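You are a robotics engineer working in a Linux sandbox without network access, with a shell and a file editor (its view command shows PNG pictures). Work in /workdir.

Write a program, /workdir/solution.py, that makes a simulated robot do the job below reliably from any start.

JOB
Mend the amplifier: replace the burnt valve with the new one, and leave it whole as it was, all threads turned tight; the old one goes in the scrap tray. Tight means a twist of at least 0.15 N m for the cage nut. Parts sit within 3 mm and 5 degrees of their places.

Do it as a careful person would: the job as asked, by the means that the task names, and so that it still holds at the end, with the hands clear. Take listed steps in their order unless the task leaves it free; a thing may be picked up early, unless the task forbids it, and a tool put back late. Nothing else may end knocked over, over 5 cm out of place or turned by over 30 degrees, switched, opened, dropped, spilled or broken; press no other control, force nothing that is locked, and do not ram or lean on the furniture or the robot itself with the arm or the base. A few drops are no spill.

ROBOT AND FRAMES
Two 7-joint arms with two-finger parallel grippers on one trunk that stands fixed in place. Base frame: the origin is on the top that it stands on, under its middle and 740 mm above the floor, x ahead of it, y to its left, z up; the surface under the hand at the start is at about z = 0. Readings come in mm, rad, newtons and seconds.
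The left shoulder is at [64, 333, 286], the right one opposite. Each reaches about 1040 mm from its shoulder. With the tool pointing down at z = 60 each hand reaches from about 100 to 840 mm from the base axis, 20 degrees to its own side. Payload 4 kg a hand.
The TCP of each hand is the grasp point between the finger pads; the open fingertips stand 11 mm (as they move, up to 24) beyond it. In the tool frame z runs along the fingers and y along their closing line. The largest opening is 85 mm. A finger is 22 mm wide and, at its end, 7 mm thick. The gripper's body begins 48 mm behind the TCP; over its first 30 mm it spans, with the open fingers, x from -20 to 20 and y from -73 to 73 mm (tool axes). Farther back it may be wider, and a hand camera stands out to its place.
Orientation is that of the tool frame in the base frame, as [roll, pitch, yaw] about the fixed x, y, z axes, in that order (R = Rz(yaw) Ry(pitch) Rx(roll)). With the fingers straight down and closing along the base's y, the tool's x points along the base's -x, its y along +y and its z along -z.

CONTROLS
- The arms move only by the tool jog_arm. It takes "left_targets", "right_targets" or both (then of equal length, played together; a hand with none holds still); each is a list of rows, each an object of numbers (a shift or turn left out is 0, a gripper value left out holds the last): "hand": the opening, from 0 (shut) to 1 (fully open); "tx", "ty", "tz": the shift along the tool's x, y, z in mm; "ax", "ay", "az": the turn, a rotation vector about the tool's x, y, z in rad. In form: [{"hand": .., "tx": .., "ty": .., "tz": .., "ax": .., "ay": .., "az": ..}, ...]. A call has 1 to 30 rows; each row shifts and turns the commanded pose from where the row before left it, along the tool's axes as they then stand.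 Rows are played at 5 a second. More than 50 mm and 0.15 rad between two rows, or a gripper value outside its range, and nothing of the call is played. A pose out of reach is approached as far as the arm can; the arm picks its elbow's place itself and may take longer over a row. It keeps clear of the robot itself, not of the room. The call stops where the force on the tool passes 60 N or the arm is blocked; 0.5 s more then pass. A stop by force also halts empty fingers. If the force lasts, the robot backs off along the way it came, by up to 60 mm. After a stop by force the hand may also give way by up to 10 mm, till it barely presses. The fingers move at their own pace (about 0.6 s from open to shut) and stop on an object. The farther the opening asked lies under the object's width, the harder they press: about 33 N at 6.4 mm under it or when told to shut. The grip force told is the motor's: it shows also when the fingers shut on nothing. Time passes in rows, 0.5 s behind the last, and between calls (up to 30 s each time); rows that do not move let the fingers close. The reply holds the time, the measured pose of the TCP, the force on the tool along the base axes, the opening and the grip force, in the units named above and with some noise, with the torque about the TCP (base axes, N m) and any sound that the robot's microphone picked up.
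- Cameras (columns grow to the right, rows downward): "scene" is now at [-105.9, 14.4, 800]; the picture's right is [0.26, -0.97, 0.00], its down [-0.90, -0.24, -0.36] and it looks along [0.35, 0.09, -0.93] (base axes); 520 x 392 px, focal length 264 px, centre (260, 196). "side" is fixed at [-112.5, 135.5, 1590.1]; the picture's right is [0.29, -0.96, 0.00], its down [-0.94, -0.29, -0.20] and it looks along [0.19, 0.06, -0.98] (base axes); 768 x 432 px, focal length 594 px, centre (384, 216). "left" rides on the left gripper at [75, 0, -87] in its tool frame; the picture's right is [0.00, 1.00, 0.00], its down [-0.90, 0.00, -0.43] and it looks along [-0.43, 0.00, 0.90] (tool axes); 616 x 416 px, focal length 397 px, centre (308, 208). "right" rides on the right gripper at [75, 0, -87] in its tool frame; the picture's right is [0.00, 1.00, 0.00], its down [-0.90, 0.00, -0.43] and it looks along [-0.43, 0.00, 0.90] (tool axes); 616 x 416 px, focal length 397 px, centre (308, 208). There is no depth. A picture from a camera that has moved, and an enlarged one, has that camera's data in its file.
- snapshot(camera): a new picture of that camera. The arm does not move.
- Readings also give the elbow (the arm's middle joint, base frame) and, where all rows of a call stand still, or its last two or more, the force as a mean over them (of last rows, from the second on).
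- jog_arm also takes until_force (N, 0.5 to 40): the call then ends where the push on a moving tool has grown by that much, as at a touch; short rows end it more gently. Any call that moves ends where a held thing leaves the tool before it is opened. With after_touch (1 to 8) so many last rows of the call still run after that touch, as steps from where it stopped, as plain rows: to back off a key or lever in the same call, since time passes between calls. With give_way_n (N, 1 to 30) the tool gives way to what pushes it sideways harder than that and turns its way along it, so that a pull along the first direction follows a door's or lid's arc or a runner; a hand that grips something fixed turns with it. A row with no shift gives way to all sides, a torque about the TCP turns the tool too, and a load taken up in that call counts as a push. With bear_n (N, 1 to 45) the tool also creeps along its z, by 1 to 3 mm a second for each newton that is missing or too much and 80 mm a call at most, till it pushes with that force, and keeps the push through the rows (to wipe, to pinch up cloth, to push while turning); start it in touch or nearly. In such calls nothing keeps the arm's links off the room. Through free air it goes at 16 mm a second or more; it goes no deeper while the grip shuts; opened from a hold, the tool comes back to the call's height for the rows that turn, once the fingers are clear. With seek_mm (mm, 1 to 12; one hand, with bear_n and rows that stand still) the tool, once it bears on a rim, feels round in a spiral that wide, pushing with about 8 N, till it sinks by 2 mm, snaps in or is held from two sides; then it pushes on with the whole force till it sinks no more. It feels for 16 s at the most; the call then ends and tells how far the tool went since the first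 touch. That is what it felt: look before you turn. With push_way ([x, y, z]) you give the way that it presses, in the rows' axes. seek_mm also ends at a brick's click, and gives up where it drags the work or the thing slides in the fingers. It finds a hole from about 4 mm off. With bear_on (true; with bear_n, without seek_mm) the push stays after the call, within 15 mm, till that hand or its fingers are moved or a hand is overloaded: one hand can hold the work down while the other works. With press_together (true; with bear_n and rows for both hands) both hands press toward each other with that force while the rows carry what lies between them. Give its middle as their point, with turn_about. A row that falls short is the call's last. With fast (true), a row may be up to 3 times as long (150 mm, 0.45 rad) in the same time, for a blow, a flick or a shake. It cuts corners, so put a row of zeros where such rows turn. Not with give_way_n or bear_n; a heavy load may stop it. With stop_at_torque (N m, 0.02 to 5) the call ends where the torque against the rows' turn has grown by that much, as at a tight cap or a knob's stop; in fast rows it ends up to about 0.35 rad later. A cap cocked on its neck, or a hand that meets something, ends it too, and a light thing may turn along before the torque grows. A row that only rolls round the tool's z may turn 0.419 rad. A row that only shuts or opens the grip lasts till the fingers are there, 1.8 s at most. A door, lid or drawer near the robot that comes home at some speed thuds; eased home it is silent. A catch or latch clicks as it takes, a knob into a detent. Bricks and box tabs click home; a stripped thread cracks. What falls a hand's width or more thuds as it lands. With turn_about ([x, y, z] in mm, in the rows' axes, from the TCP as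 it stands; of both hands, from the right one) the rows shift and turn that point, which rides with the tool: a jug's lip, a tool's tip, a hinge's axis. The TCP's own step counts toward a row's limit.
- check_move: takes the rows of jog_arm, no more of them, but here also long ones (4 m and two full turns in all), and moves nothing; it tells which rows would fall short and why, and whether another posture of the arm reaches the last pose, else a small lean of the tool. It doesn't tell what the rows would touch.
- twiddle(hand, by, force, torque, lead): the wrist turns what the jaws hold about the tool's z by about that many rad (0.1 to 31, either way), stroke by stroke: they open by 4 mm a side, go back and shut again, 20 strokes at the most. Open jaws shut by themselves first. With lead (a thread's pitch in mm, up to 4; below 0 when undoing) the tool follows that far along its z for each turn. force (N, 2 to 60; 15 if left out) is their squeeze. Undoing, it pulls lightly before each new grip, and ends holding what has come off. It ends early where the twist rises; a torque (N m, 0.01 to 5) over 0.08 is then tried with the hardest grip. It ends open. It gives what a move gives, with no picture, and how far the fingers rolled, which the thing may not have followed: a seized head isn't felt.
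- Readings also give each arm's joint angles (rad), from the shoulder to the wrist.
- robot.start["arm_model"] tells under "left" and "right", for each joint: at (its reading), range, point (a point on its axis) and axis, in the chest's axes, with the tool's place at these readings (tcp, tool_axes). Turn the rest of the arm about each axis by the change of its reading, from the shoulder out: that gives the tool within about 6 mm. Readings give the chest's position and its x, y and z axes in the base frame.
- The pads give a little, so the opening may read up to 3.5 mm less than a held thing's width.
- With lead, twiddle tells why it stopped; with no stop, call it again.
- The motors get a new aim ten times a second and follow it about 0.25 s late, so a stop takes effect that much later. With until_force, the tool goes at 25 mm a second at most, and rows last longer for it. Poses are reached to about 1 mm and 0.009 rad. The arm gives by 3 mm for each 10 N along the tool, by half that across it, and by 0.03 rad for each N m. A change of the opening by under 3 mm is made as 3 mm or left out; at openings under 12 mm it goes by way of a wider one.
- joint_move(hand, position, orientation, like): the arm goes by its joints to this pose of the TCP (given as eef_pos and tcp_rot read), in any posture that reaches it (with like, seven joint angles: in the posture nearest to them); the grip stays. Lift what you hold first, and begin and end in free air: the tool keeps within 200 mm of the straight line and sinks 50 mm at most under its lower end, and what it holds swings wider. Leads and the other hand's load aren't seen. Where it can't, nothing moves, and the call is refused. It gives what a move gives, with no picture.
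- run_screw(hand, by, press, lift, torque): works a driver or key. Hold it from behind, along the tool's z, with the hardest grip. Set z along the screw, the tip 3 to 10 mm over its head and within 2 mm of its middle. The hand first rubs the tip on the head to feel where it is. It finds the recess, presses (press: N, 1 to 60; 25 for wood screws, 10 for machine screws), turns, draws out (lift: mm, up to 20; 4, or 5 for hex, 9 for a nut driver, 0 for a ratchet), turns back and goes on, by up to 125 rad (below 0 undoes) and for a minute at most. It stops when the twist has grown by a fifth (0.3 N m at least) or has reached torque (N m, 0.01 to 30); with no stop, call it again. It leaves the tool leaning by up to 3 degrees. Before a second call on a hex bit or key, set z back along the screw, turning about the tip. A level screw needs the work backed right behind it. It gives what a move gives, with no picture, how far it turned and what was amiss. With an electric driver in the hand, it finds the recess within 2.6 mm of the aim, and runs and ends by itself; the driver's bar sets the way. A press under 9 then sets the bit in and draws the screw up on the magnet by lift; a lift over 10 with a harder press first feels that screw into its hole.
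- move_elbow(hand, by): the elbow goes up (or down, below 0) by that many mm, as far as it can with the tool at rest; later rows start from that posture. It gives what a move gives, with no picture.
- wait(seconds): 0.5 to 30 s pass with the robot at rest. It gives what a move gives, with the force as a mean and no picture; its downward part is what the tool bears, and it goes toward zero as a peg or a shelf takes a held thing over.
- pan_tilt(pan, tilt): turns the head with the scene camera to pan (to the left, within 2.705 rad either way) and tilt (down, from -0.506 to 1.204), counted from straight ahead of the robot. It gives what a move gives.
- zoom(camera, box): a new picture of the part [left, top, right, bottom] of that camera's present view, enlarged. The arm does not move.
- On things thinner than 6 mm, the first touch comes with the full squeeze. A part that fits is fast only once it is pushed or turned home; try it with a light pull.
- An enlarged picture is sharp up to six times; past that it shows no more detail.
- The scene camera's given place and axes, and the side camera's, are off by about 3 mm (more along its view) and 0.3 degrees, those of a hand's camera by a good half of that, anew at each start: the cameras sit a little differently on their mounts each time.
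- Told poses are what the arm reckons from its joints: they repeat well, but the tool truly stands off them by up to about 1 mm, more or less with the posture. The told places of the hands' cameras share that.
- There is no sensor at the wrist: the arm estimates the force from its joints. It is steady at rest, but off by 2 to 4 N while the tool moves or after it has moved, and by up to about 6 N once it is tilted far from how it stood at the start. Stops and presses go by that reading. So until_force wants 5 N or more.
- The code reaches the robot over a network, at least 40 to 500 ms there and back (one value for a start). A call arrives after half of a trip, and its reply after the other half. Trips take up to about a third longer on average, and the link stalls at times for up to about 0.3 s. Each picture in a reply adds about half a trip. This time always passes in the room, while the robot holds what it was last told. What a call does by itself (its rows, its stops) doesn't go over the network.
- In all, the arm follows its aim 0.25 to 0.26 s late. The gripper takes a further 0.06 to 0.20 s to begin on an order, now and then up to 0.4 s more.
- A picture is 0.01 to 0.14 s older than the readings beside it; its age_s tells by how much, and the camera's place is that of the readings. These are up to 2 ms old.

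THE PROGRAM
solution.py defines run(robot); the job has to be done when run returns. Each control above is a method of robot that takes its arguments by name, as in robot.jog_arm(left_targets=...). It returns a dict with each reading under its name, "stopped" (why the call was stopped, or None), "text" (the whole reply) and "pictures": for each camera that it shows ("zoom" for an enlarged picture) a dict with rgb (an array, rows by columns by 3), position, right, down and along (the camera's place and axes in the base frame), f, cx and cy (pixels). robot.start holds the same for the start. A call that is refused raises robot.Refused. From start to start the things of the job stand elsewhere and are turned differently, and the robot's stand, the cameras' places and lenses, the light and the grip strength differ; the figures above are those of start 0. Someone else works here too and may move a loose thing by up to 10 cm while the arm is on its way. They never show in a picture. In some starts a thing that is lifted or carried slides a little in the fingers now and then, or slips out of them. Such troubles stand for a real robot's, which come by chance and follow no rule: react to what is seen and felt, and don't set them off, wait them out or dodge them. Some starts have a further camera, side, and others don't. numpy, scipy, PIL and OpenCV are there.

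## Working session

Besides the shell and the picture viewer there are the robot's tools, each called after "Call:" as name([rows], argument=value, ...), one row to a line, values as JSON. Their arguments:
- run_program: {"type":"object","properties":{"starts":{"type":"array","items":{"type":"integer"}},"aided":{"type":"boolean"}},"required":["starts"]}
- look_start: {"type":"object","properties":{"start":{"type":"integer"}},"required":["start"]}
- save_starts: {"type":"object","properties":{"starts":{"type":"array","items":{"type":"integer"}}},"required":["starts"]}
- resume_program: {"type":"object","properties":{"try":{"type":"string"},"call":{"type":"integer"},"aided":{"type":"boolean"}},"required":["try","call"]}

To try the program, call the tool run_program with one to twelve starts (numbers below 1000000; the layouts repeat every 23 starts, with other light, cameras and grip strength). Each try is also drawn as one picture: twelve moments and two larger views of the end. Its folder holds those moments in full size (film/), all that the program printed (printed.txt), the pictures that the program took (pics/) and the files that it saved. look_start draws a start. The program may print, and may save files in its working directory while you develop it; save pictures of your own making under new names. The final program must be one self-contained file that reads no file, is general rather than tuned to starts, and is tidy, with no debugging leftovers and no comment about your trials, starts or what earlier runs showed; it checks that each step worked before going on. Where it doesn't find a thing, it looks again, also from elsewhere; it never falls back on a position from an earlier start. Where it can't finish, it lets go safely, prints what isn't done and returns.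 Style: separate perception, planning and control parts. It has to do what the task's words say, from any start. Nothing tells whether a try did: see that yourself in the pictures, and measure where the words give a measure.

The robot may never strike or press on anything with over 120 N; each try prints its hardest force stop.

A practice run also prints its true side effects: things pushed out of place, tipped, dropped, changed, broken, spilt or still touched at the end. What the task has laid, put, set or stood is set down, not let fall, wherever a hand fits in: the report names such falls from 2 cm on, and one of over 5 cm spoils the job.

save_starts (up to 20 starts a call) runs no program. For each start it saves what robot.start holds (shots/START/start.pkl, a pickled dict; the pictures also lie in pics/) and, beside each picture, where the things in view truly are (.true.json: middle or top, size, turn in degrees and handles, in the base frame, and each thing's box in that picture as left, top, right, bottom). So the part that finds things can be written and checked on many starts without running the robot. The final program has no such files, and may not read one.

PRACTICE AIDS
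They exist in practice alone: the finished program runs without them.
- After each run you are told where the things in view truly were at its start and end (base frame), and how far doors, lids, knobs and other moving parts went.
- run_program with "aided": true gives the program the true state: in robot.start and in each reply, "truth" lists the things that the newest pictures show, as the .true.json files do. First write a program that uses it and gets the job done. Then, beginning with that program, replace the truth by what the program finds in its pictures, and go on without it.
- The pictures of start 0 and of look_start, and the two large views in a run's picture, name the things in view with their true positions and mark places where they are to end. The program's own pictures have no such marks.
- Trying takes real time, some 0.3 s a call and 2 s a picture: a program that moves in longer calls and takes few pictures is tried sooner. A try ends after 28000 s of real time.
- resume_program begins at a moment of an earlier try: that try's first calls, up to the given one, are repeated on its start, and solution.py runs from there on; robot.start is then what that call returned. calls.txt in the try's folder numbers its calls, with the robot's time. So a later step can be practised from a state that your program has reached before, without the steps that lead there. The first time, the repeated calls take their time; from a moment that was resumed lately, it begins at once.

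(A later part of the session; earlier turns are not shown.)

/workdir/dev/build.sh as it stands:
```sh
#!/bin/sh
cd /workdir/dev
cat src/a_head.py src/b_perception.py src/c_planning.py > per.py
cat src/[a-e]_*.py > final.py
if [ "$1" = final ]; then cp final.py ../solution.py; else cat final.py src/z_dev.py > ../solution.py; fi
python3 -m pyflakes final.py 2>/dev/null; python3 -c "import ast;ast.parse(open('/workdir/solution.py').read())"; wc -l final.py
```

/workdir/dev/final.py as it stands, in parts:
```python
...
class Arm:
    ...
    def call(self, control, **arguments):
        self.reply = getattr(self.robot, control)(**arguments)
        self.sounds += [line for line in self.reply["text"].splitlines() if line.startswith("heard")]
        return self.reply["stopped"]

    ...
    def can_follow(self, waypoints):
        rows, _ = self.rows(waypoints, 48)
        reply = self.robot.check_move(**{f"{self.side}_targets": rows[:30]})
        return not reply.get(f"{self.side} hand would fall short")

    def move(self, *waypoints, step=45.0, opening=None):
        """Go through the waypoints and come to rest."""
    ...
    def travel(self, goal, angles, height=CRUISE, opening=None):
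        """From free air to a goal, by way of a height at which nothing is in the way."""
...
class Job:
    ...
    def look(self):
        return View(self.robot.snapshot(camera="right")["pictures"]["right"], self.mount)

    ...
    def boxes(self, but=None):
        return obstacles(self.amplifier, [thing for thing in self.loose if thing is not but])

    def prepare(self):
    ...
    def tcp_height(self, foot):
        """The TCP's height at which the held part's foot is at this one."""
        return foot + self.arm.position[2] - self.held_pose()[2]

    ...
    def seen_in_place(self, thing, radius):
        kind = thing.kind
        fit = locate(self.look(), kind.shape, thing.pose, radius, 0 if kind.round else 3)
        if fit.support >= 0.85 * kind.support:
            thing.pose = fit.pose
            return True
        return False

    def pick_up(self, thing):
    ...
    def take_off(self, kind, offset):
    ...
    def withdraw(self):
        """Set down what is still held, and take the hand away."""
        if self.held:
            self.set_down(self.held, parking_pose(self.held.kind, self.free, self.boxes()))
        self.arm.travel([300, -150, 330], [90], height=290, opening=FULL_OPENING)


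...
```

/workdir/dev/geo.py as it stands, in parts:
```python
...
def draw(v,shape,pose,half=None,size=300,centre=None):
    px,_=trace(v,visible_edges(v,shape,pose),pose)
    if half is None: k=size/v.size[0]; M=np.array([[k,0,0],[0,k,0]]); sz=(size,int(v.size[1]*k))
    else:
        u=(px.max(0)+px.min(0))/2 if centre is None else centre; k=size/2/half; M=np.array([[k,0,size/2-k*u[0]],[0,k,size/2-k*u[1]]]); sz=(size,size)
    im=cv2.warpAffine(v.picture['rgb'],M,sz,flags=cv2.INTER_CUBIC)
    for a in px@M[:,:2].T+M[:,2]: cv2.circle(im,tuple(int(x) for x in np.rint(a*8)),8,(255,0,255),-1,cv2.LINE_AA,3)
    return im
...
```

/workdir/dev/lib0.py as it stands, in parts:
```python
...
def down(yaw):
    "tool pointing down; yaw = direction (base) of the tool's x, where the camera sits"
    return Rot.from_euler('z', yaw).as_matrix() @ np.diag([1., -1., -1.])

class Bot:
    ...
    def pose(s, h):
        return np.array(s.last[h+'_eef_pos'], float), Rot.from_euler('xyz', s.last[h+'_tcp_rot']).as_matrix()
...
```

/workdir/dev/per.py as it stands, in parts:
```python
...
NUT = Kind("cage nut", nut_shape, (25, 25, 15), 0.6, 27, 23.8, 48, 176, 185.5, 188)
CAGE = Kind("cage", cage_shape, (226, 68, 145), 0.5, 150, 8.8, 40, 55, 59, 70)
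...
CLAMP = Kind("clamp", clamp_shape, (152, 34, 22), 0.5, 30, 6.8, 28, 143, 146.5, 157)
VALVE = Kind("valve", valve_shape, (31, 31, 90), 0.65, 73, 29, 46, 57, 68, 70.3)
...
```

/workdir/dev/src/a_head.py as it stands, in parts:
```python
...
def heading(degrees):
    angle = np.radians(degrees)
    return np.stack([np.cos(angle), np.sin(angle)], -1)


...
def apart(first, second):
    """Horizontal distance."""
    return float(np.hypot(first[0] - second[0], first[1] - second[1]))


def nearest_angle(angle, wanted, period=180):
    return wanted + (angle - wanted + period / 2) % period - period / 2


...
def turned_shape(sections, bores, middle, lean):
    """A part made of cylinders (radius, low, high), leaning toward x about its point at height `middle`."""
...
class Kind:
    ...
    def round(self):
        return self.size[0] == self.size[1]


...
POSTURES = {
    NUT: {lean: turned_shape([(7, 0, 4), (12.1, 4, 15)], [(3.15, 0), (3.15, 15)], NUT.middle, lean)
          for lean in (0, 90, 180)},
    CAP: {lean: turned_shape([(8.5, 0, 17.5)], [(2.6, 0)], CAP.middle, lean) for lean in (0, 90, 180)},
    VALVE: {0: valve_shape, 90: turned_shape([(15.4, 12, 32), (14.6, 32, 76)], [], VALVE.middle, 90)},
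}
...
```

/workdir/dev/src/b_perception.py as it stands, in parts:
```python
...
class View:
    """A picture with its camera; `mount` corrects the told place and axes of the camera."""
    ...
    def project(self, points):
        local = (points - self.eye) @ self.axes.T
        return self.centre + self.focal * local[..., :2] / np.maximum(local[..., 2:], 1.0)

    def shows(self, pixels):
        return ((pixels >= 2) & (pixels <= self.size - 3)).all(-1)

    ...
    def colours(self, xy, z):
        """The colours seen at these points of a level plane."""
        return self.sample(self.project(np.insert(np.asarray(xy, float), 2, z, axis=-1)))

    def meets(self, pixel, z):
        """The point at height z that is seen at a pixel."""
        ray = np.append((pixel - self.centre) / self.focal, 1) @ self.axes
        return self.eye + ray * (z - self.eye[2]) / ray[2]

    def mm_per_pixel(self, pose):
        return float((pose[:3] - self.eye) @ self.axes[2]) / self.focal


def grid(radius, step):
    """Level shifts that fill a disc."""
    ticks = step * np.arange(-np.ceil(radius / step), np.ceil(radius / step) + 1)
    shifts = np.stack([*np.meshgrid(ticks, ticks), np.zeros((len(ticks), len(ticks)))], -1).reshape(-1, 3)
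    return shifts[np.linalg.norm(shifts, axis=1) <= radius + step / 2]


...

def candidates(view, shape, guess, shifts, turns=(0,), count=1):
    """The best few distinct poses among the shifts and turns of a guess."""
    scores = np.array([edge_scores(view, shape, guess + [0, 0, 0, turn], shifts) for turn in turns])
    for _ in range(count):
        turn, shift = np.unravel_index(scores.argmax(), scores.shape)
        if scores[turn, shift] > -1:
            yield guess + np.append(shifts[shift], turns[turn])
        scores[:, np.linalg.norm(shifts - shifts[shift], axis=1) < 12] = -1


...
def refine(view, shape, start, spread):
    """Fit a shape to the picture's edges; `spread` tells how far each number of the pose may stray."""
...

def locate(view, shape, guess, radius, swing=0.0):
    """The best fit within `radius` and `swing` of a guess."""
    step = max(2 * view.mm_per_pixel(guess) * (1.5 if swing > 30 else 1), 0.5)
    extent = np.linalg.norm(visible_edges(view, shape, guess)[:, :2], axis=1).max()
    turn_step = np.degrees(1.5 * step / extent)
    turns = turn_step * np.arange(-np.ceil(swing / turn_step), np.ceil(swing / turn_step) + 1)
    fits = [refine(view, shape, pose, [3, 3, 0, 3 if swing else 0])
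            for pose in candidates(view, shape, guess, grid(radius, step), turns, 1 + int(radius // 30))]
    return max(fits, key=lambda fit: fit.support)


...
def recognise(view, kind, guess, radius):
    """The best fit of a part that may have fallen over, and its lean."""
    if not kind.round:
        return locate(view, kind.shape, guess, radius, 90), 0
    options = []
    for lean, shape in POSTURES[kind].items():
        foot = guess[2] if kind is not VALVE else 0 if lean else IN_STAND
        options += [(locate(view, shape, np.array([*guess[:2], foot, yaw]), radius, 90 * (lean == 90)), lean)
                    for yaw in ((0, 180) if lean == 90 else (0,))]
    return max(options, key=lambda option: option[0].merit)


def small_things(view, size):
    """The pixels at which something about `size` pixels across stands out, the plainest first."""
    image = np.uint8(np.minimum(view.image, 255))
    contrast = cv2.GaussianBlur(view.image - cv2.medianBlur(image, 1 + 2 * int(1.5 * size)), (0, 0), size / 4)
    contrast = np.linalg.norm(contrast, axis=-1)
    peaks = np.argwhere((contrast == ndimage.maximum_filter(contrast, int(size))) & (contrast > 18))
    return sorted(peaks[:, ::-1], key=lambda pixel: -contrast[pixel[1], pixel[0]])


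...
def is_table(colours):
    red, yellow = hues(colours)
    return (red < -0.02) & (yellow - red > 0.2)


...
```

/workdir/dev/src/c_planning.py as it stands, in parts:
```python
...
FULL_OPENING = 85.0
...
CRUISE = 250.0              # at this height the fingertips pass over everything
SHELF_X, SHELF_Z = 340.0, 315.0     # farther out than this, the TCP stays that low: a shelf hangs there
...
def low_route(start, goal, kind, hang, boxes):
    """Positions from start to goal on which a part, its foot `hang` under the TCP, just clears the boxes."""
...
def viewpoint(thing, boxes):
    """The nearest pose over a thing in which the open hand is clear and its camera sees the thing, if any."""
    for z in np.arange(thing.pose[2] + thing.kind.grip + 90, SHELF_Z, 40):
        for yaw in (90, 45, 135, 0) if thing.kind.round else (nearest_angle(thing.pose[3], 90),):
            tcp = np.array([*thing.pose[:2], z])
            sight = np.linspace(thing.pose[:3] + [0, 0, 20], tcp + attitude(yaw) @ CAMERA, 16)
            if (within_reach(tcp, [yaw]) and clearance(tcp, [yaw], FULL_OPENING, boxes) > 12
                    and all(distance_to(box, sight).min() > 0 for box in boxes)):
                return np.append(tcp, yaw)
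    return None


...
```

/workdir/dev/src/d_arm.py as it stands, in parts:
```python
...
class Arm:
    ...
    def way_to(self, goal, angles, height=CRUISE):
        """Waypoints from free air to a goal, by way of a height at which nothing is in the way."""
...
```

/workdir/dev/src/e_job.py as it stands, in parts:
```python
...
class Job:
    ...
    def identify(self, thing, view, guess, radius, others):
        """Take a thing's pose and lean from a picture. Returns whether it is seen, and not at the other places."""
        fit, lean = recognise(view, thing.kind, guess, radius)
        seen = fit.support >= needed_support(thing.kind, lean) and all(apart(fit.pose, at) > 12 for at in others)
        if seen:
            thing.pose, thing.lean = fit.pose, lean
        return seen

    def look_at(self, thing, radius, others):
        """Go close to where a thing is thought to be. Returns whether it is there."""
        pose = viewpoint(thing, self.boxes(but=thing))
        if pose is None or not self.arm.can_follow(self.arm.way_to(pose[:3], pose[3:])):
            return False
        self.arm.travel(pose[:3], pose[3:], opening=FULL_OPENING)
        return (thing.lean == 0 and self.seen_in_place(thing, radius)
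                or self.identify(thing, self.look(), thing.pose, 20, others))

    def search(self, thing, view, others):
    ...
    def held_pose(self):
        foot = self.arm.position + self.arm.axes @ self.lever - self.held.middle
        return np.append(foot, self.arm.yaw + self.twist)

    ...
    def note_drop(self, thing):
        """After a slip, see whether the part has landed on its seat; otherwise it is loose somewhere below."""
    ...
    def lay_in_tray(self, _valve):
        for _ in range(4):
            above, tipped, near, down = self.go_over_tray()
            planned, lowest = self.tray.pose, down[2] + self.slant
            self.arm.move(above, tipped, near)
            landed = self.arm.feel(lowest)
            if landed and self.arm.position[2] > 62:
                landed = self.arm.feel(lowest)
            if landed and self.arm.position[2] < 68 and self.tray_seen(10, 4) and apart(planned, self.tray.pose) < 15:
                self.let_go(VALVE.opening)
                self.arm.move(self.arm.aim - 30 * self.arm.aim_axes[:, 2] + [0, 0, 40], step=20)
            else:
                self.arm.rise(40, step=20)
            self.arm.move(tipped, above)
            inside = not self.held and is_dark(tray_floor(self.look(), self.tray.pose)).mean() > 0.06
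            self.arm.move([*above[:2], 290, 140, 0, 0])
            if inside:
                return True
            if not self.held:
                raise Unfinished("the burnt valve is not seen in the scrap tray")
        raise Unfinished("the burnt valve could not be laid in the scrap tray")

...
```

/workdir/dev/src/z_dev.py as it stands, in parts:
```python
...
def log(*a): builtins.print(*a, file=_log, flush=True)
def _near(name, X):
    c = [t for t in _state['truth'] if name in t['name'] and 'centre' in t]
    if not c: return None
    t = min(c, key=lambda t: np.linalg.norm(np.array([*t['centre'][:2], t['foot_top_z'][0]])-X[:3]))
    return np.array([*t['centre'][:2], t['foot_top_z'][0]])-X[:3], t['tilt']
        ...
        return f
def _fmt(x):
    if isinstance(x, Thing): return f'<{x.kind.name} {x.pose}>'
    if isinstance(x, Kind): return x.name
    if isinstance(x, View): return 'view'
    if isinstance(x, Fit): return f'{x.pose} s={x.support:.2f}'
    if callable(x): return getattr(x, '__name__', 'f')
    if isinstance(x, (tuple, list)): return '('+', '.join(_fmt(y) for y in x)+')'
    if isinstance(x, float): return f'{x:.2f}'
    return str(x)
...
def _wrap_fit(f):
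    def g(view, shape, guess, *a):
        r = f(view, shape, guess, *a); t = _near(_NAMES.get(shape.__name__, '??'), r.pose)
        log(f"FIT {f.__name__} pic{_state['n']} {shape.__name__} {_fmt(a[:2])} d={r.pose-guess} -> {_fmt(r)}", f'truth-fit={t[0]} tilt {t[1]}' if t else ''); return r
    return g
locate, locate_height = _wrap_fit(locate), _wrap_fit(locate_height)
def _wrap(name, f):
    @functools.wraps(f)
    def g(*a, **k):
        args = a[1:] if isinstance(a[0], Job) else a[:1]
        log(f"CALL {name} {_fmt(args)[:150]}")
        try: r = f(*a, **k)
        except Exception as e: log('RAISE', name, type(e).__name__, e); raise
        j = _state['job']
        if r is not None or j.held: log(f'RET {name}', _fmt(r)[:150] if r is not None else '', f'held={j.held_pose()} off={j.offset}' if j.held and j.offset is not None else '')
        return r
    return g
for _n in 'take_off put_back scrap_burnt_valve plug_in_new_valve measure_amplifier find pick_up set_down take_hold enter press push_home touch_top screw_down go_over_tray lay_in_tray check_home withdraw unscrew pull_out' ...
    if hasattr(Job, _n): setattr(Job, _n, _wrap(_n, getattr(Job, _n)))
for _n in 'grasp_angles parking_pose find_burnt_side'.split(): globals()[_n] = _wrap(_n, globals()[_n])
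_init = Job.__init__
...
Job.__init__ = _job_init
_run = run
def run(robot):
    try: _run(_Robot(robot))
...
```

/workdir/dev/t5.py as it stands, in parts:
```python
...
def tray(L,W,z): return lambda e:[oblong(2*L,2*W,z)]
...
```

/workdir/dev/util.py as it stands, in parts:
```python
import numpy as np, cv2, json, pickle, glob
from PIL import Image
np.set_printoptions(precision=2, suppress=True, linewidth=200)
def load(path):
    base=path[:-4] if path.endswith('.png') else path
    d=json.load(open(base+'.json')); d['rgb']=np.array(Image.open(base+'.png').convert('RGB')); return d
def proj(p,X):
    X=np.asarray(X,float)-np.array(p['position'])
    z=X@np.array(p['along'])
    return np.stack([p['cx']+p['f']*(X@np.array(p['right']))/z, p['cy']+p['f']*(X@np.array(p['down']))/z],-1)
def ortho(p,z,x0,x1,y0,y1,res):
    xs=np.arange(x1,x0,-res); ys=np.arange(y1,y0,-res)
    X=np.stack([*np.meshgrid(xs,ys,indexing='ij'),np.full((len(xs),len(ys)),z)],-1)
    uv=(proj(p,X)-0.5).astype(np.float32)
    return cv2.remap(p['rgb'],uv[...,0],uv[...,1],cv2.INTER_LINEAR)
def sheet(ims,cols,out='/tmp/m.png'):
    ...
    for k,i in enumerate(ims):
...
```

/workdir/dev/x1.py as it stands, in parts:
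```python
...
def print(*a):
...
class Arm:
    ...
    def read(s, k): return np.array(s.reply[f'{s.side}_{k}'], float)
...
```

```bash
cd /workdir && python3 - <<'EOF'
def sub(path, old, new, count=1):
    s = open(path).read()
    assert s.count(old) >= 1, (path, old)
    open(path, 'w').write(s.replace(old, new, count))
B='dev/src/b_perception.py'
sub(B, '''def small_things(view, size):
    """The pixels at which something about `size` pixels across stands out, the plainest first."""
''', '''def needed_support(kind, lean):
    return 0.55 if lean else kind.support


def likeliest(view, kind, places, radius):
    """Those few of the places at which a picture most nearly shows a part, corrected by its fit."""
    fits = [recognise(view, kind, place, radius)[0] for place in places[:40]]
    return [np.array([*fit.pose[:2], *place[2:]]) for fit, place in
            sorted(zip(fits, places), key=lambda pair: -pair[0].support)[:4] if fit.support > 0.4]


def small_things(view, width):
    """The pixels at which something of about this width stands out, the plainest first."""
    size = width / view.mm_per_pixel(view.meets(view.centre, 0))
''')
E='dev/src/e_job.py'
sub(E, 'planned, lowest = self.tray.pose, down[2] + self.slant', 'planned, lowest = self.tray.pose, down[2] - 20')
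Z='dev/src/z_dev.py'
s=open(Z).read()
s=s.replace("def _fmt(x):\n    if isinstance(x, Thing): return f'<{x.kind.name} {x.pose}>'", "def _fmt(x):\n    if isinstance(x, Thing): return f'<{x.kind.name} {x.pose} lean={x.lean}>'\n    if isinstance(x, Grasp): return 'Grasp'+str(np.array(x, float))")
s=s.replace("held={j.held_pose()} off={j.offset}' if j.held and j.offset is not None", "held={j.held_pose()} lever={j.lever}' if j.held")
s=s.replace("'take_off put_back scrap_burnt_valve plug_in_new_valve measure_amplifier find pick_up", "'take_off put_in scrap_burnt_valve measure_amplifier find search look_at reach_for set_right note_drop pick_up")
s=s.replace("'grasp_angles parking_pose find_burnt_side'", "'parking_pose find_burnt_side'")
s=s.replace('''locate, locate_height = _wrap_fit(locate), _wrap_fit(locate_height)
''', '''_locate, _recognise = locate, recognise
locate, locate_height = _wrap_fit(locate), _wrap_fit(locate_height)
def recognise(view, kind, guess, radius):
    global locate
    keep, locate = locate, _locate
    try: r = _recognise(view, kind, guess, radius)
    finally: locate = keep
    t = _near({CLAMP: 'valve clamp', CAGE: 'valve cage', VALVE: ' valve'}.get(kind, kind.name), r[0].pose)
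    if r[0].support > 0.4: log(f"REC pic{_state['n']} {kind.name} -> {_fmt(r[0])} m={r[0].merit:.0f} lean={r[1]}", f'truth-fit={t[0]} tilt {t[1]}' if t else '')
    return r
''')
s=s.replace("_run = run\n", "_run = run\n")
open(Z,'w').write(s)
EOF
./build.sh; cat > dev/t20.py <<'EOF'
from util import *
from per import *
import sys,time
# lying nuts in existing pictures
for run in ('025_start37','026_start24','027_start33','027_start35'):
    for f in sorted(glob.glob(f'../runs/{run}/s*.png')):
        p=load(f)
        c=[t for t in p['truth'] if t['name']=='cage nut' and t['tilt']>30]
        if not c or p['position'][2]>700: continue
        t=c[0]; v=View(p,np.array(p['mount'])); X=np.array(t['centre'])
        if not v.shows(v.project(X)): continue
        t0=time.time(); fit,lean=recognise(v,NUT,np.array([X[0]+3,X[1]-3,0,0.]),12); t1=time.time()
        px=small_things(v,25); d=[np.linalg.norm(q-v.project(X)) for q in px]
        print(f[8:], X, t['tilt'], t.get('turn'), 'mmpp %.2f'%v.mm_per_pixel(X), fit.pose, 's=%.2f m=%d'%(fit.support,fit.merit), lean, 'blobs',len(px), 'rank',np.argmin(d) if d else None, '%.0f'%min(d) if d else '', '%.2fs %.2fs'%(t1-t0,time.time()-t1))
EOF
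cd dev && python3 t20.py
```

```text
bash: ./build.sh: No such file or directory
Traceback (most recent call last):
  File "/workdir/dev/t20.py", line 12, in <module>
    t0=time.time(); fit,lean=recognise(v,NUT,np.array([X[0]+3,X[1]-3,0,0.]),12); t1=time.time()
                             ^^^^^^^^^
NameError: name 'recognise' is not defined
```

```bash
cd /workdir/dev && ./build.sh && python3 t20.py
```

```text
1535 final.py
025_start37/s012.png [ 451. -165.   12.] 90 None mmpp 0.88 [ 449.94 -163.54   -0.     95.14] s=0.83 m=56 90 blobs 42 rank 20 15 0.09s 0.03s
025_start37/s013.png [ 451. -165.   12.] 90 None mmpp 1.00 [ 460.18 -169.75    0.      0.  ] s=0.57 m=10 0 blobs 50 rank 13 12 0.07s 0.03s
025_start37/s014.png [ 451. -165.   12.] 90 None mmpp 0.39 [ 451.04 -162.98    0.     97.54] s=0.71 m=33 90 blobs 11 rank 3 22 0.25s 0.04s
025_start37/s015.png [ 451. -165.   12.] 90 None mmpp 0.32 [ 451.   -163.19    0.     96.01] s=0.58 m=11 90 blobs 8 rank 1 55 0.34s 0.05s
025_start37/s016.png [ 451. -165.   12.] 90 None mmpp 0.52 [ 451.   -163.07    0.     96.81] s=0.88 m=60 90 blobs 16 rank 6 19 0.13s 0.03s
025_start37/s017.png [ 451. -165.   12.] 90 None mmpp 1.00 [ 450.73 -162.64    0.     99.39] s=0.84 m=56 90 blobs 47 rank 25 11 0.07s 0.03s
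025_start37/s018.png [ 451. -165.   12.] 90 None mmpp 0.40 [ 451.12 -162.96    0.     98.72] s=0.68 m=28 90 blobs 14 rank 4 24 0.21s 0.04s
025_start37/s019.png [ 451. -165.   12.] 90 None mmpp 0.52 [ 450.91 -162.98    0.     97.2 ] s=0.78 m=45 90 blobs 12 rank 6 19 0.13s 0.03s
025_start37/s020.png [ 451. -165.   12.] 90 None mmpp 1.00 [ 450.25 -162.49   -0.     98.32] s=0.80 m=49 90 blobs 47 rank 24 11 0.07s 0.03s
025_start37/s021.png [ 451. -165.   12.] 90 None mmpp 0.40 [ 450.93 -163.03    0.     97.68] s=0.68 m=28 90 blobs 14 rank 4 24 0.21s 0.04s
025_start37/s022.png [ 451. -165.   12.] 90 None mmpp 0.52 [ 450.89 -163.04    0.     97.49] s=0.79 m=46 90 blobs 13 rank 6 19 0.14s 0.03s
025_start37/s023.png [ 451. -165.   12.] 90 None mmpp 1.00 [ 450.71 -162.61    0.     99.41] s=0.79 m=47 90 blobs 47 rank 24 11 0.07s 0.03s
025_start37/s024.png [ 451. -165.   12.] 90 None mmpp 0.40 [ 451.03 -163.11    0.     98.22] s=0.68 m=28 90 blobs 14 rank 4 24 0.21s 0.04s
025_start37/s025.png [ 451. -165.   12.] 90 None mmpp 0.52 [ 451.02 -162.98    0.     97.62] s=0.85 m=54 90 blobs 13 rank 6 19 0.14s 0.03s
025_start37/s026.png [ 451. -165.   12.] 90 None mmpp 1.00 [ 451.33 -162.7     0.     98.77] s=0.77 m=43 90 blobs 47 rank 25 11 0.07s 0.03s
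025_start37/s027.png [ 451. -165.   12.] 90 None mmpp 1.00 [ 442.8  -165.1     0.     99.85] s=0.57 m=12 90 blobs 47 rank 28 13 0.07s 0.03s
025_start37/s028.png [ 451. -165.   12.] 90 None mmpp 1.00 [ 449.58 -165.37   -0.     -0.  ] s=0.58 m=17 180 blobs 38 rank 32 12 0.07s 0.03s
025_start37/s029.png [ 451. -165.   12.] 90 None mmpp 0.40 [ 450.81 -162.9     0.     97.06] s=0.68 m=28 90 blobs 13 rank 3 25 0.21s 0.04s
026_start24/s012.png [ 112. -300.   12.] 90 None mmpp 1.32 [ 120.02 -299.36   -0.    287.13] s=0.50 m=1 90 blobs 56 rank 11 7 0.06s 0.03s
026_start24/s014.png [ 112. -300.   12.] 90 None mmpp 0.69 [ 126.5  -306.31   -0.    153.92] s=0.57 m=11 90 blobs 19 rank 7 61 0.10s 0.03s
026_start24/s015.png [ 112. -300.   12.] 90 None mmpp 1.17 [ 113.96 -307.01   -0.      0.  ] s=0.59 m=18 180 blobs 44 rank 26 9 0.07s 0.03s
026_start24/s018.png [ 112. -300.   12.] 90 None mmpp 1.21 [ 117.14 -300.73    0.    277.16] s=0.57 m=14 90 blobs 49 rank 23 7 0.06s 0.03s
026_start24/s022.png [ 112. -300.   12.] 90 None mmpp 0.71 [ 121.01 -294.43    0.    154.  ] s=0.72 m=29 90 blobs 20 rank 16 22 0.09s 0.03s
026_start24/s023.png [ 112. -300.   12.] 90 None mmpp 1.19 [ 117.3  -300.21    0.    107.96] s=0.53 m=4 90 blobs 42 rank 18 8 0.07s 0.03s
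026_start24/s024.png [ 112. -300.   12.] 90 None mmpp 1.19 [ 105.28 -310.86   -0.    -45.26] s=0.58 m=16 90 blobs 55 rank 34 10 0.07s 0.03s
027_start33/s080.png [ 474. -250.   12.] 90 None mmpp 0.49 [ 480.72 -250.81   -0.    198.72] s=0.56 m=12 90 blobs 11 rank 3 24 0.16s 0.04s
027_start33/s081.png [ 474. -250.   12.] 90 None mmpp 0.97 [ 480.39 -250.65    0.    199.57] s=0.66 m=32 90 blobs 42 rank 27 12 0.07s 0.03s
027_start33/s082.png [ 474. -250.   12.] 90 None mmpp 0.39 [ 473.36 -248.5     0.    107.74] s=0.75 m=38 90 blobs 8 rank 2 26 0.26s 0.04s
027_start33/s083.png [ 474. -250.   12.] 90 None mmpp 0.51 [ 473.32 -248.55    0.    107.  ] s=0.81 m=50 90 blobs 9 rank 3 22 0.15s 0.04s
027_start33/s084.png [ 474. -250.   12.] 90 None mmpp 0.99 [ 472.22 -248.83   -0.    104.36] s=0.82 m=52 90 blobs 35 rank 19 11 0.08s 0.03s
027_start33/s085.png [ 474. -250.   12.] 90 None mmpp 0.98 [ 464.96 -250.57   -0.    103.15] s=0.62 m=20 90 blobs 41 rank 22 12 0.08s 0.03s
027_start33/s086.png [ 474. -250.   12.] 90 None mmpp 0.39 [ 473.05 -248.73    0.    106.41] s=0.73 m=35 90 blobs 8 rank 2 26 0.25s 0.04s
027_start33/s087.png [ 474. -250.   12.] 90 None mmpp 0.51 [ 472.82 -248.82    0.    107.38] s=0.86 m=57 90 blobs 9 rank 3 20 0.15s 0.03s
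027_start33/s088.png [ 474. -250.   12.] 90 None mmpp 0.99 [ 472.18 -248.82    0.    105.05] s=0.88 m=62 90 blobs 35 rank 20 11 0.07s 0.03s
027_start33/s089.png [ 474. -250.   12.] 90 None mmpp 0.98 [ 471.63 -248.68   -0.    105.55] s=0.70 m=36 90 blobs 40 rank 21 12 0.07s 0.03s
027_start33/s090.png [ 474. -250.   12.] 90 None mmpp 0.99 [ 473.09 -252.58    0.      0.  ] s=0.58 m=17 180 blobs 39 rank 18 12 0.07s 0.03s
027_start35/s012.png [ 315. -318.   12.] 90 None mmpp 1.21 [ 314.35 -318.18    0.    274.66] s=0.92 m=88 90 blobs 47 rank 11 5 0.07s 0.03s
```

```bash
cd /workdir/dev && cat > t21.py <<'EOF'
from geo import *
ims=[]
for f in ['025_start37/s014','025_start37/s015','025_start37/s016','025_start37/s013','027_start33/s080','027_start33/s082','027_start33/s083','026_start24/s014','026_start24/s022','027_start35/s012']:
    p=load('../runs/'+f+'.png'); t=[t for t in p['truth'] if t['name']=='cage nut' and t['tilt']>30][0]; v=View(p,np.array(p['mount'])); X=np.array(t['centre'])
    fit,lean=recognise(v,NUT,np.array([X[0]+3,X[1]-3,0,0.]),12)
    ims.append(draw(v,POSTURES[NUT][lean],fit.pose,half=26/v.mm_per_pixel(X),size=260,centre=v.project(X)))
print(t)
sheet(ims,5)
EOF
python3 t21.py
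```

```text
{'name': 'cage nut', 'centre': [315.0, -318.0, 12.0], 'size': [25.0, 24.0, 15.0], 'yaw': -177.0, 'tilt': 90, 'foot_top_z': [-4.0, 27.0]}
```

View /tmp/m.png

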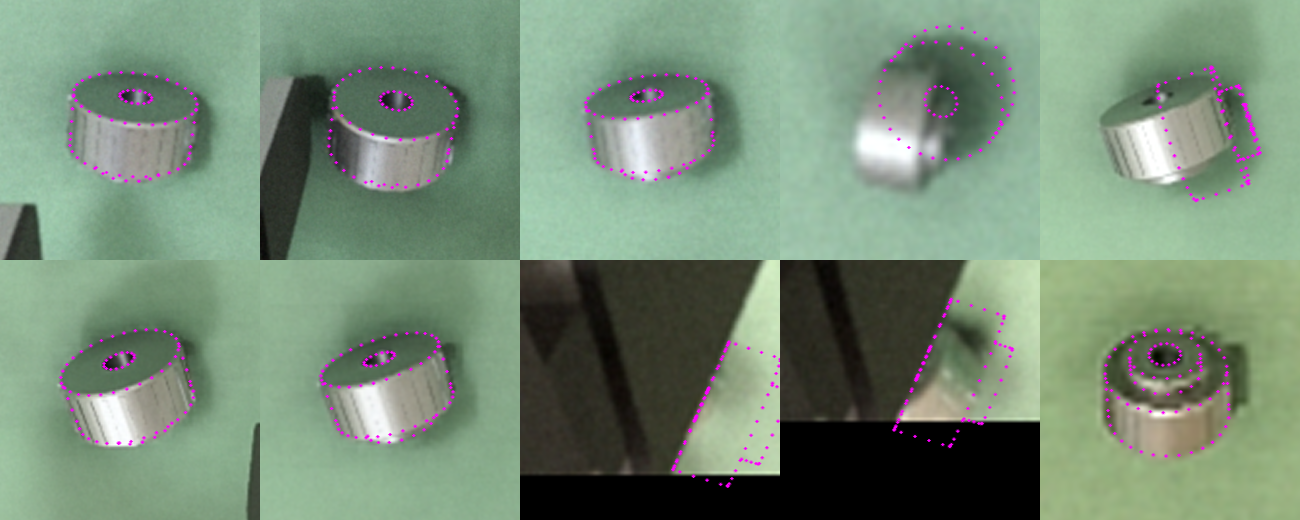

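```bash
cd /workdir/dev && cat > t22.py <<'EOF'
from geo import *
data=[]
for f in ['025_start37/s014','025_start37/s015','025_start37/s016','025_start37/s018','025_start37/s019','027_start33/s082','027_start33/s083','027_start33/s087','027_start35/s012']:
    p=load('../runs/'+f+'.png'); t=[t for t in p['truth'] if t['name']=='cage nut' and t['tilt']>30][0]; v=View(p,np.array(p['mount'])); X=np.array(t['centre'])
    fit,lean=recognise(v,NUT,np.array([X[0],X[1],0,0.]),6); data.append((v,fit.pose))
make=lambda r,z0,z1,b: turned_shape([(7,0,z0),(r,z0,z1)],[(b,0),(b,z1)],9.5,90)
x=np.array([12.1,4,15,3.15])
for it in range(3):
    A=[];B=[]
    for k,(v,pose) in enumerate(data):
        pose=refine(v,make(*x),pose,[3,3,0.5,5]).pose; data[k]=(v,pose)
    best=None
    for i,vals in enumerate([np.arange(11.9,12.7,.1),np.arange(3.2,4.9,.2),[15],np.arange(2.8,3.5,.1)]):
        sc=[]
        for val in vals:
            y=x.copy(); y[i]=val; sc.append(np.mean([refine(v,make(*y),pose,[3,3,0.5,5]).support for v,pose in data]))
        x[i]=vals[int(np.argmax(sc))]; print(i,np.array(vals),np.array(sc))
    print(x,[round(p[2],1) for v,p in data])
EOF
python3 t22.py | tail -5
```

```text
0 [11.9 12.  12.1 12.2 12.3 12.4 12.5 12.6] [0.82 0.84 0.86 0.85 0.85 0.82 0.81 0.8 ]
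1 [3.2 3.4 3.6 3.8 4.  4.2 4.4 4.6 4.8] [0.86 0.84 0.84 0.81 0.78 0.75 0.73 0.71 0.7 ]
2 [15] [0.86]
3 [2.8 2.9 3.  3.1 3.2 3.3 3.4 3.5] [0.83 0.84 0.84 0.84 0.85 0.86 0.85 0.84]
[12.1  3.2 15.   3.3] [np.float64(0.0), np.float64(0.2), np.float64(-0.1), np.float64(0.1), np.float64(0.1), np.float64(-0.3), np.float64(-0.1), np.float64(-0.3), np.float64(0.1)]
```

```bash
cd /workdir && cat > dev/sub.py <<'EOF'
H,B,P,A,E,Z=['/workdir/dev/src/'+n for n in ('a_head.py','b_perception.py','c_planning.py','d_arm.py','e_job.py','z_dev.py')]
def sub(path, old, new, count=1):
    s = open(path).read()
    assert s.count(old) >= 1, (path, old)
    open(path, 'w').write(s.replace(old, new, count))
EOF
cd dev && python3 - <<'EOF'
from sub import *
sub(H, '[(7, 0, 4), (12.1, 4, 15)], [(3.15, 0), (3.15, 15)]', '[(7, 0, 3.3), (12.15, 3.3, 15)], [(3.3, 0), (3.3, 15)]')
sub(B, '''def candidates(view, shape, guess, shifts, turns=(0,), count=1):''','''def candidates(view, shape, guess, shifts, turns=(0,), count=1, spacing=12):''')
sub(B, 'axis=1) < 12] = -1','axis=1) < spacing] = -1')
sub(B, '''def locate(view, shape, guess, radius, swing=0.0):
    """The best fit within `radius` and `swing` of a guess."""
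    step = max(2 * view.mm_per_pixel(guess) * (1.5 if swing > 30 else 1), 0.5)
''','''def locate(view, shape, guess, radius, swing=0.0, thorough=False):
    """The best fit within `radius` and `swing` of a guess."""
    step = max(2 * view.mm_per_pixel(guess) * (1.5 if swing > 30 and radius > 30 else 1), 0.5)
''')
sub(B, '''    fits = [refine(view, shape, pose, [3, 3, 0, 3 if swing else 0])
            for pose in candidates(view, shape, guess, grid(radius, step), turns, 1 + int(radius // 30))]
    return max(fits, key=lambda fit: fit.support)
''','''    count, spacing = (4, 3) if thorough else (1 + int(radius // 30), 12)
    fits = [refine(view, shape, pose, [3, 3, 0, max(3, turn_step) if swing else 0])
            for pose in candidates(view, shape, guess, grid(radius, step), turns, count, spacing)]
    return max(fits, key=lambda fit: fit.support)
''')
sub(B, '''        options += [(locate(view, shape, np.array([*guess[:2], foot, yaw]), radius, 90 * (lean == 90)), lean)
                    for yaw in ((0, 180) if lean == 90 else (0,))]
''','''        yaws, swing = ((0, 90, 180, 270), 45) if lean == 90 else ((0,), 0)
        options += [(locate(view, shape, np.array([*guess[:2], foot, yaw]), radius, swing, True), lean)
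                    for yaw in yaws]
''')
EOF
./build.sh && python3 t20.py | cut -c1-125 | awk 'NR<=4 || NR>=17'
```

```text
1537 final.py
025_start37/s012.png [ 451. -165.   12.] 90 None mmpp 0.88 [ 449.87 -163.37   -0.     97.19] s=0.83 m=56 90 blobs 42 rank 20 
025_start37/s013.png [ 451. -165.   12.] 90 None mmpp 1.00 [ 460.1  -172.23   -0.     72.64] s=0.66 m=27 90 blobs 50 rank 13 
025_start37/s014.png [ 451. -165.   12.] 90 None mmpp 0.39 [ 451.07 -162.92    0.     97.48] s=0.80 m=45 90 blobs 11 rank 3 2
025_start37/s015.png [ 451. -165.   12.] 90 None mmpp 0.32 [ 451.02 -163.21    0.     95.76] s=0.76 m=36 90 blobs 8 rank 1 55
025_start37/s028.png [ 451. -165.   12.] 90 None mmpp 1.00 [ 450.8  -164.15   -0.    276.84] s=0.68 m=36 90 blobs 38 rank 32 
025_start37/s029.png [ 451. -165.   12.] 90 None mmpp 0.40 [ 450.86 -162.83    0.     97.57] s=0.77 m=40 90 blobs 13 rank 3 2
026_start24/s012.png [ 112. -300.   12.] 90 None mmpp 1.32 [ 114.05 -301.99   -0.    128.9 ] s=0.74 m=37 90 blobs 56 rank 11 
026_start24/s014.png [ 112. -300.   12.] 90 None mmpp 0.69 [ 126.06 -307.21   -0.    153.88] s=0.64 m=19 90 blobs 19 rank 7 6
026_start24/s015.png [ 112. -300.   12.] 90 None mmpp 1.17 [ 116.36 -300.47    0.     97.58] s=0.73 m=33 90 blobs 44 rank 26 
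026_start24/s018.png [ 112. -300.   12.] 90 None mmpp 1.21 [ 117.64 -301.17    0.    279.41] s=0.58 m=16 90 blobs 49 rank 23 
026_start24/s022.png [ 112. -300.   12.] 90 None mmpp 0.71 [ 118.54 -299.64   -0.    154.43] s=0.64 m=17 90 blobs 20 rank 16 
026_start24/s023.png [ 112. -300.   12.] 90 None mmpp 1.19 [ 104.1  -305.85   -0.     23.58] s=0.67 m=25 90 blobs 42 rank 18 
026_start24/s024.png [ 112. -300.   12.] 90 None mmpp 1.19 [ 110.53 -303.04   -0.    -59.39] s=0.66 m=32 90 blobs 55 rank 34 
027_start33/s080.png [ 474. -250.   12.] 90 None mmpp 0.49 [ 472.93 -248.98   -0.    107.29] s=0.84 m=55 90 blobs 11 rank 3 2
027_start33/s081.png [ 474. -250.   12.] 90 None mmpp 0.97 [ 472.07 -248.64   -0.    107.89] s=0.77 m=45 90 blobs 42 rank 27 
027_start33/s082.png [ 474. -250.   12.] 90 None mmpp 0.39 [ 473.28 -248.46   -0.    107.48] s=0.85 m=52 90 blobs 8 rank 2 26
027_start33/s083.png [ 474. -250.   12.] 90 None mmpp 0.51 [ 473.08 -248.49   -0.    106.73] s=0.86 m=56 90 blobs 9 rank 3 22
027_start33/s084.png [ 474. -250.   12.] 90 None mmpp 0.99 [ 472.15 -248.65   -0.    106.49] s=0.84 m=53 90 blobs 35 rank 19 
027_start33/s085.png [ 474. -250.   12.] 90 None mmpp 0.98 [ 471.95 -248.71   -0.    107.68] s=0.82 m=56 90 blobs 41 rank 22 
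027_start33/s086.png [ 474. -250.   12.] 90 None mmpp 0.39 [ 473.24 -248.5    -0.    108.58] s=0.84 m=50 90 blobs 8 rank 2 26
027_start33/s087.png [ 474. -250.   12.] 90 None mmpp 0.51 [ 472.86 -248.68   -0.    107.32] s=0.94 m=68 90 blobs 9 rank 3 20
027_start33/s088.png [ 474. -250.   12.] 90 None mmpp 0.99 [ 472.14 -248.75   -0.    106.79] s=0.90 m=63 90 blobs 35 rank 20 
027_start33/s089.png [ 474. -250.   12.] 90 None mmpp 0.98 [ 473.72 -247.95   -0.    105.54] s=0.83 m=56 90 blobs 40 rank 21 
027_start33/s090.png [ 474. -250.   12.] 90 None mmpp 0.99 [ 473.65 -250.07   -0.    288.65] s=0.74 m=48 90 blobs 39 rank 18 
027_start35/s012.png [ 315. -318.   12.] 90 None mmpp 1.21 [ 314.25 -318.47    0.    272.9 ] s=0.88 m=80 90 blobs 47 rank 11 
```

```bash
cd /workdir/dev && python3 - <<'EOF'
from sub import *
sub(E, '''        pose = viewpoint(thing, self.boxes(but=thing))
        if pose is None or not self.arm.can_follow(self.arm.way_to(pose[:3], pose[3:])):
            return False
        self.arm.travel(pose[:3], pose[3:], opening=FULL_OPENING)
        return (thing.lean == 0 and self.seen_in_place(thing, radius)
                or self.identify(thing, self.look(), thing.pose, 20, others))
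''','''        for _ in range(2):
            lean, pose = thing.lean, viewpoint(thing, self.boxes(but=thing))
            if pose is None or not self.arm.can_follow(self.arm.way_to(pose[:3], pose[3:])):
                return False
            self.arm.travel(pose[:3], pose[3:], opening=FULL_OPENING)
            if lean == 0 and self.seen_in_place(thing, radius):
                break
            if not self.identify(thing, self.look(), thing.pose, 20, others):
                return False
            if thing.lean != 90 or lean == 90:
                break
        return True
''')
sub(P, '''    """The nearest pose over a thing in which the open hand is clear and its camera sees the thing, if any."""
    for z in np.arange(thing.pose[2] + thing.kind.grip + 90, SHELF_Z, 40):
        for yaw in (90, 45, 135, 0) if thing.kind.round else (nearest_angle(thing.pose[3], 90),):
''','''    """The nearest pose over a thing in which the open hand is clear and its camera sees the thing, if any.

    A lying part is looked at along its axis, which shows its ends best.
    """
    along = nearest_angle(thing.pose[3], 90)
    yaws = [along] if not thing.kind.round else [along, along + 180] * (thing.lean == 90) + [90, 45, 135, 0]
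    for z in np.arange(thing.pose[2] + thing.kind.grip + 90, SHELF_Z, 40):
        for yaw in yaws:
''')
sub(B, '''    fits = [recognise(view, kind, place, radius)[0] for place in places[:40]]
    return [np.array([*fit.pose[:2], *place[2:]]) for fit, place in
            sorted(zip(fits, places), key=lambda pair: -pair[0].support)[:4] if fit.support > 0.4]
''','''    def openness(place):
        return is_table(view.colours(place[:2] + (radius + 12) * heading(np.arange(0, 360, 15)), 0)).mean()

    rated = []
    for place in sorted(places, key=openness, reverse=True)[:25]:
        fit = recognise(view, kind, place, radius)[0]
        if fit.support > 0.5:
            rated.append((fit.support + 0.3 * openness(place), np.array([*fit.pose[:2], *place[2:]])))
    return [place for _, place in sorted(rated, key=lambda entry: -entry[0])[:4]]
''')
sub(B, 'return 0.55 if lean else kind.support', 'return 0.68 if lean else kind.support')
EOF
cat > build.sh <<'EOF'
#!/bin/sh
cd /workdir/dev
cat src/a_head.py src/b_perception.py src/c_planning.py > per.py
cat src/[a-e]_*.py > final.py
if [ "$1" = final ]; then cp final.py ../solution.py; elif [ -n "$1" ]; then cat final.py src/z_dev.py tests/$1.py > ../solution.py; else cat final.py src/z_dev.py > ../solution.py; fi
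python3 -m pyflakes final.py 2>/dev/null; python3 -c "import ast;ast.parse(open('/workdir/solution.py').read())"; wc -l final.py
EOF
mkdir -p tests && cat > tests/drop.py <<'EOF'


# ---------------- development test: let a part fall on purpose, then recover it ----------------
WHICH = 'nut'
def _let_fall(job, thing, rng, k):
    arm = job.arm
    share = rng.uniform(0.45, 1.0) if k % 3 else rng.uniform(0.1, 0.45)
    home = job.home(thing)
    place = home[:2] + share * (thing.spot[:2] - home[:2]) + rng.normal(0, 25, 2)
    hang = job.tcp_height(0)
    foot = low_route(np.r_[place, 0], np.r_[place + 1, 0], thing.kind, hang, job.boxes())[0, 2] - hang
    tilt = rng.choice([0, 35, 50]) if foot < 60 else 0
    if not thing.kind.round: tilt = 0
    arm.travel([*place, foot + hang + 10], [90, tilt], height=max(CRUISE, 212 + hang))
    log('TEST drop', thing.kind.name, 'at', place, 'foot', foot, 'tilt', tilt)
    run_ = 45 * (thing.spot[:2] - home[:2]) / apart(thing.spot, home)
    arm.held_width = None
    arm.move(arm.aim + [*run_, 0], step=10, opening=thing.kind.opening)
    arm.call('wait', seconds=1.5)
    job.note_drop(thing)
def _test(robot):
    job = Job(robot); rng = np.random.default_rng(int(abs(robot.start['right_eef_pos'][1]) * 10 + robot.start['pictures']['scene']['f'] * 100))
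    job.prepare()
    count = dict(nut=1, cap=4, clamp=6, valve=6)[WHICH]
    for part in job.parts[:count]: job.take_off(part)
    thing = job.parts[count - 1]
    for k in range(1, 5):
        job.pick_up(thing); _let_fall(job, thing, rng, k)
        try: job.take_off(thing)
        except Unfinished as e:
            print('FAILED', k, e, [t for t in _state['truth'] if t['name'] == thing.kind.name]); log('TEST failed'); break
        print('ok', k); log('TEST ok')
    job.withdraw()
_run = _test
EOF
./build.sh drop
```

```text
1554 final.py
```

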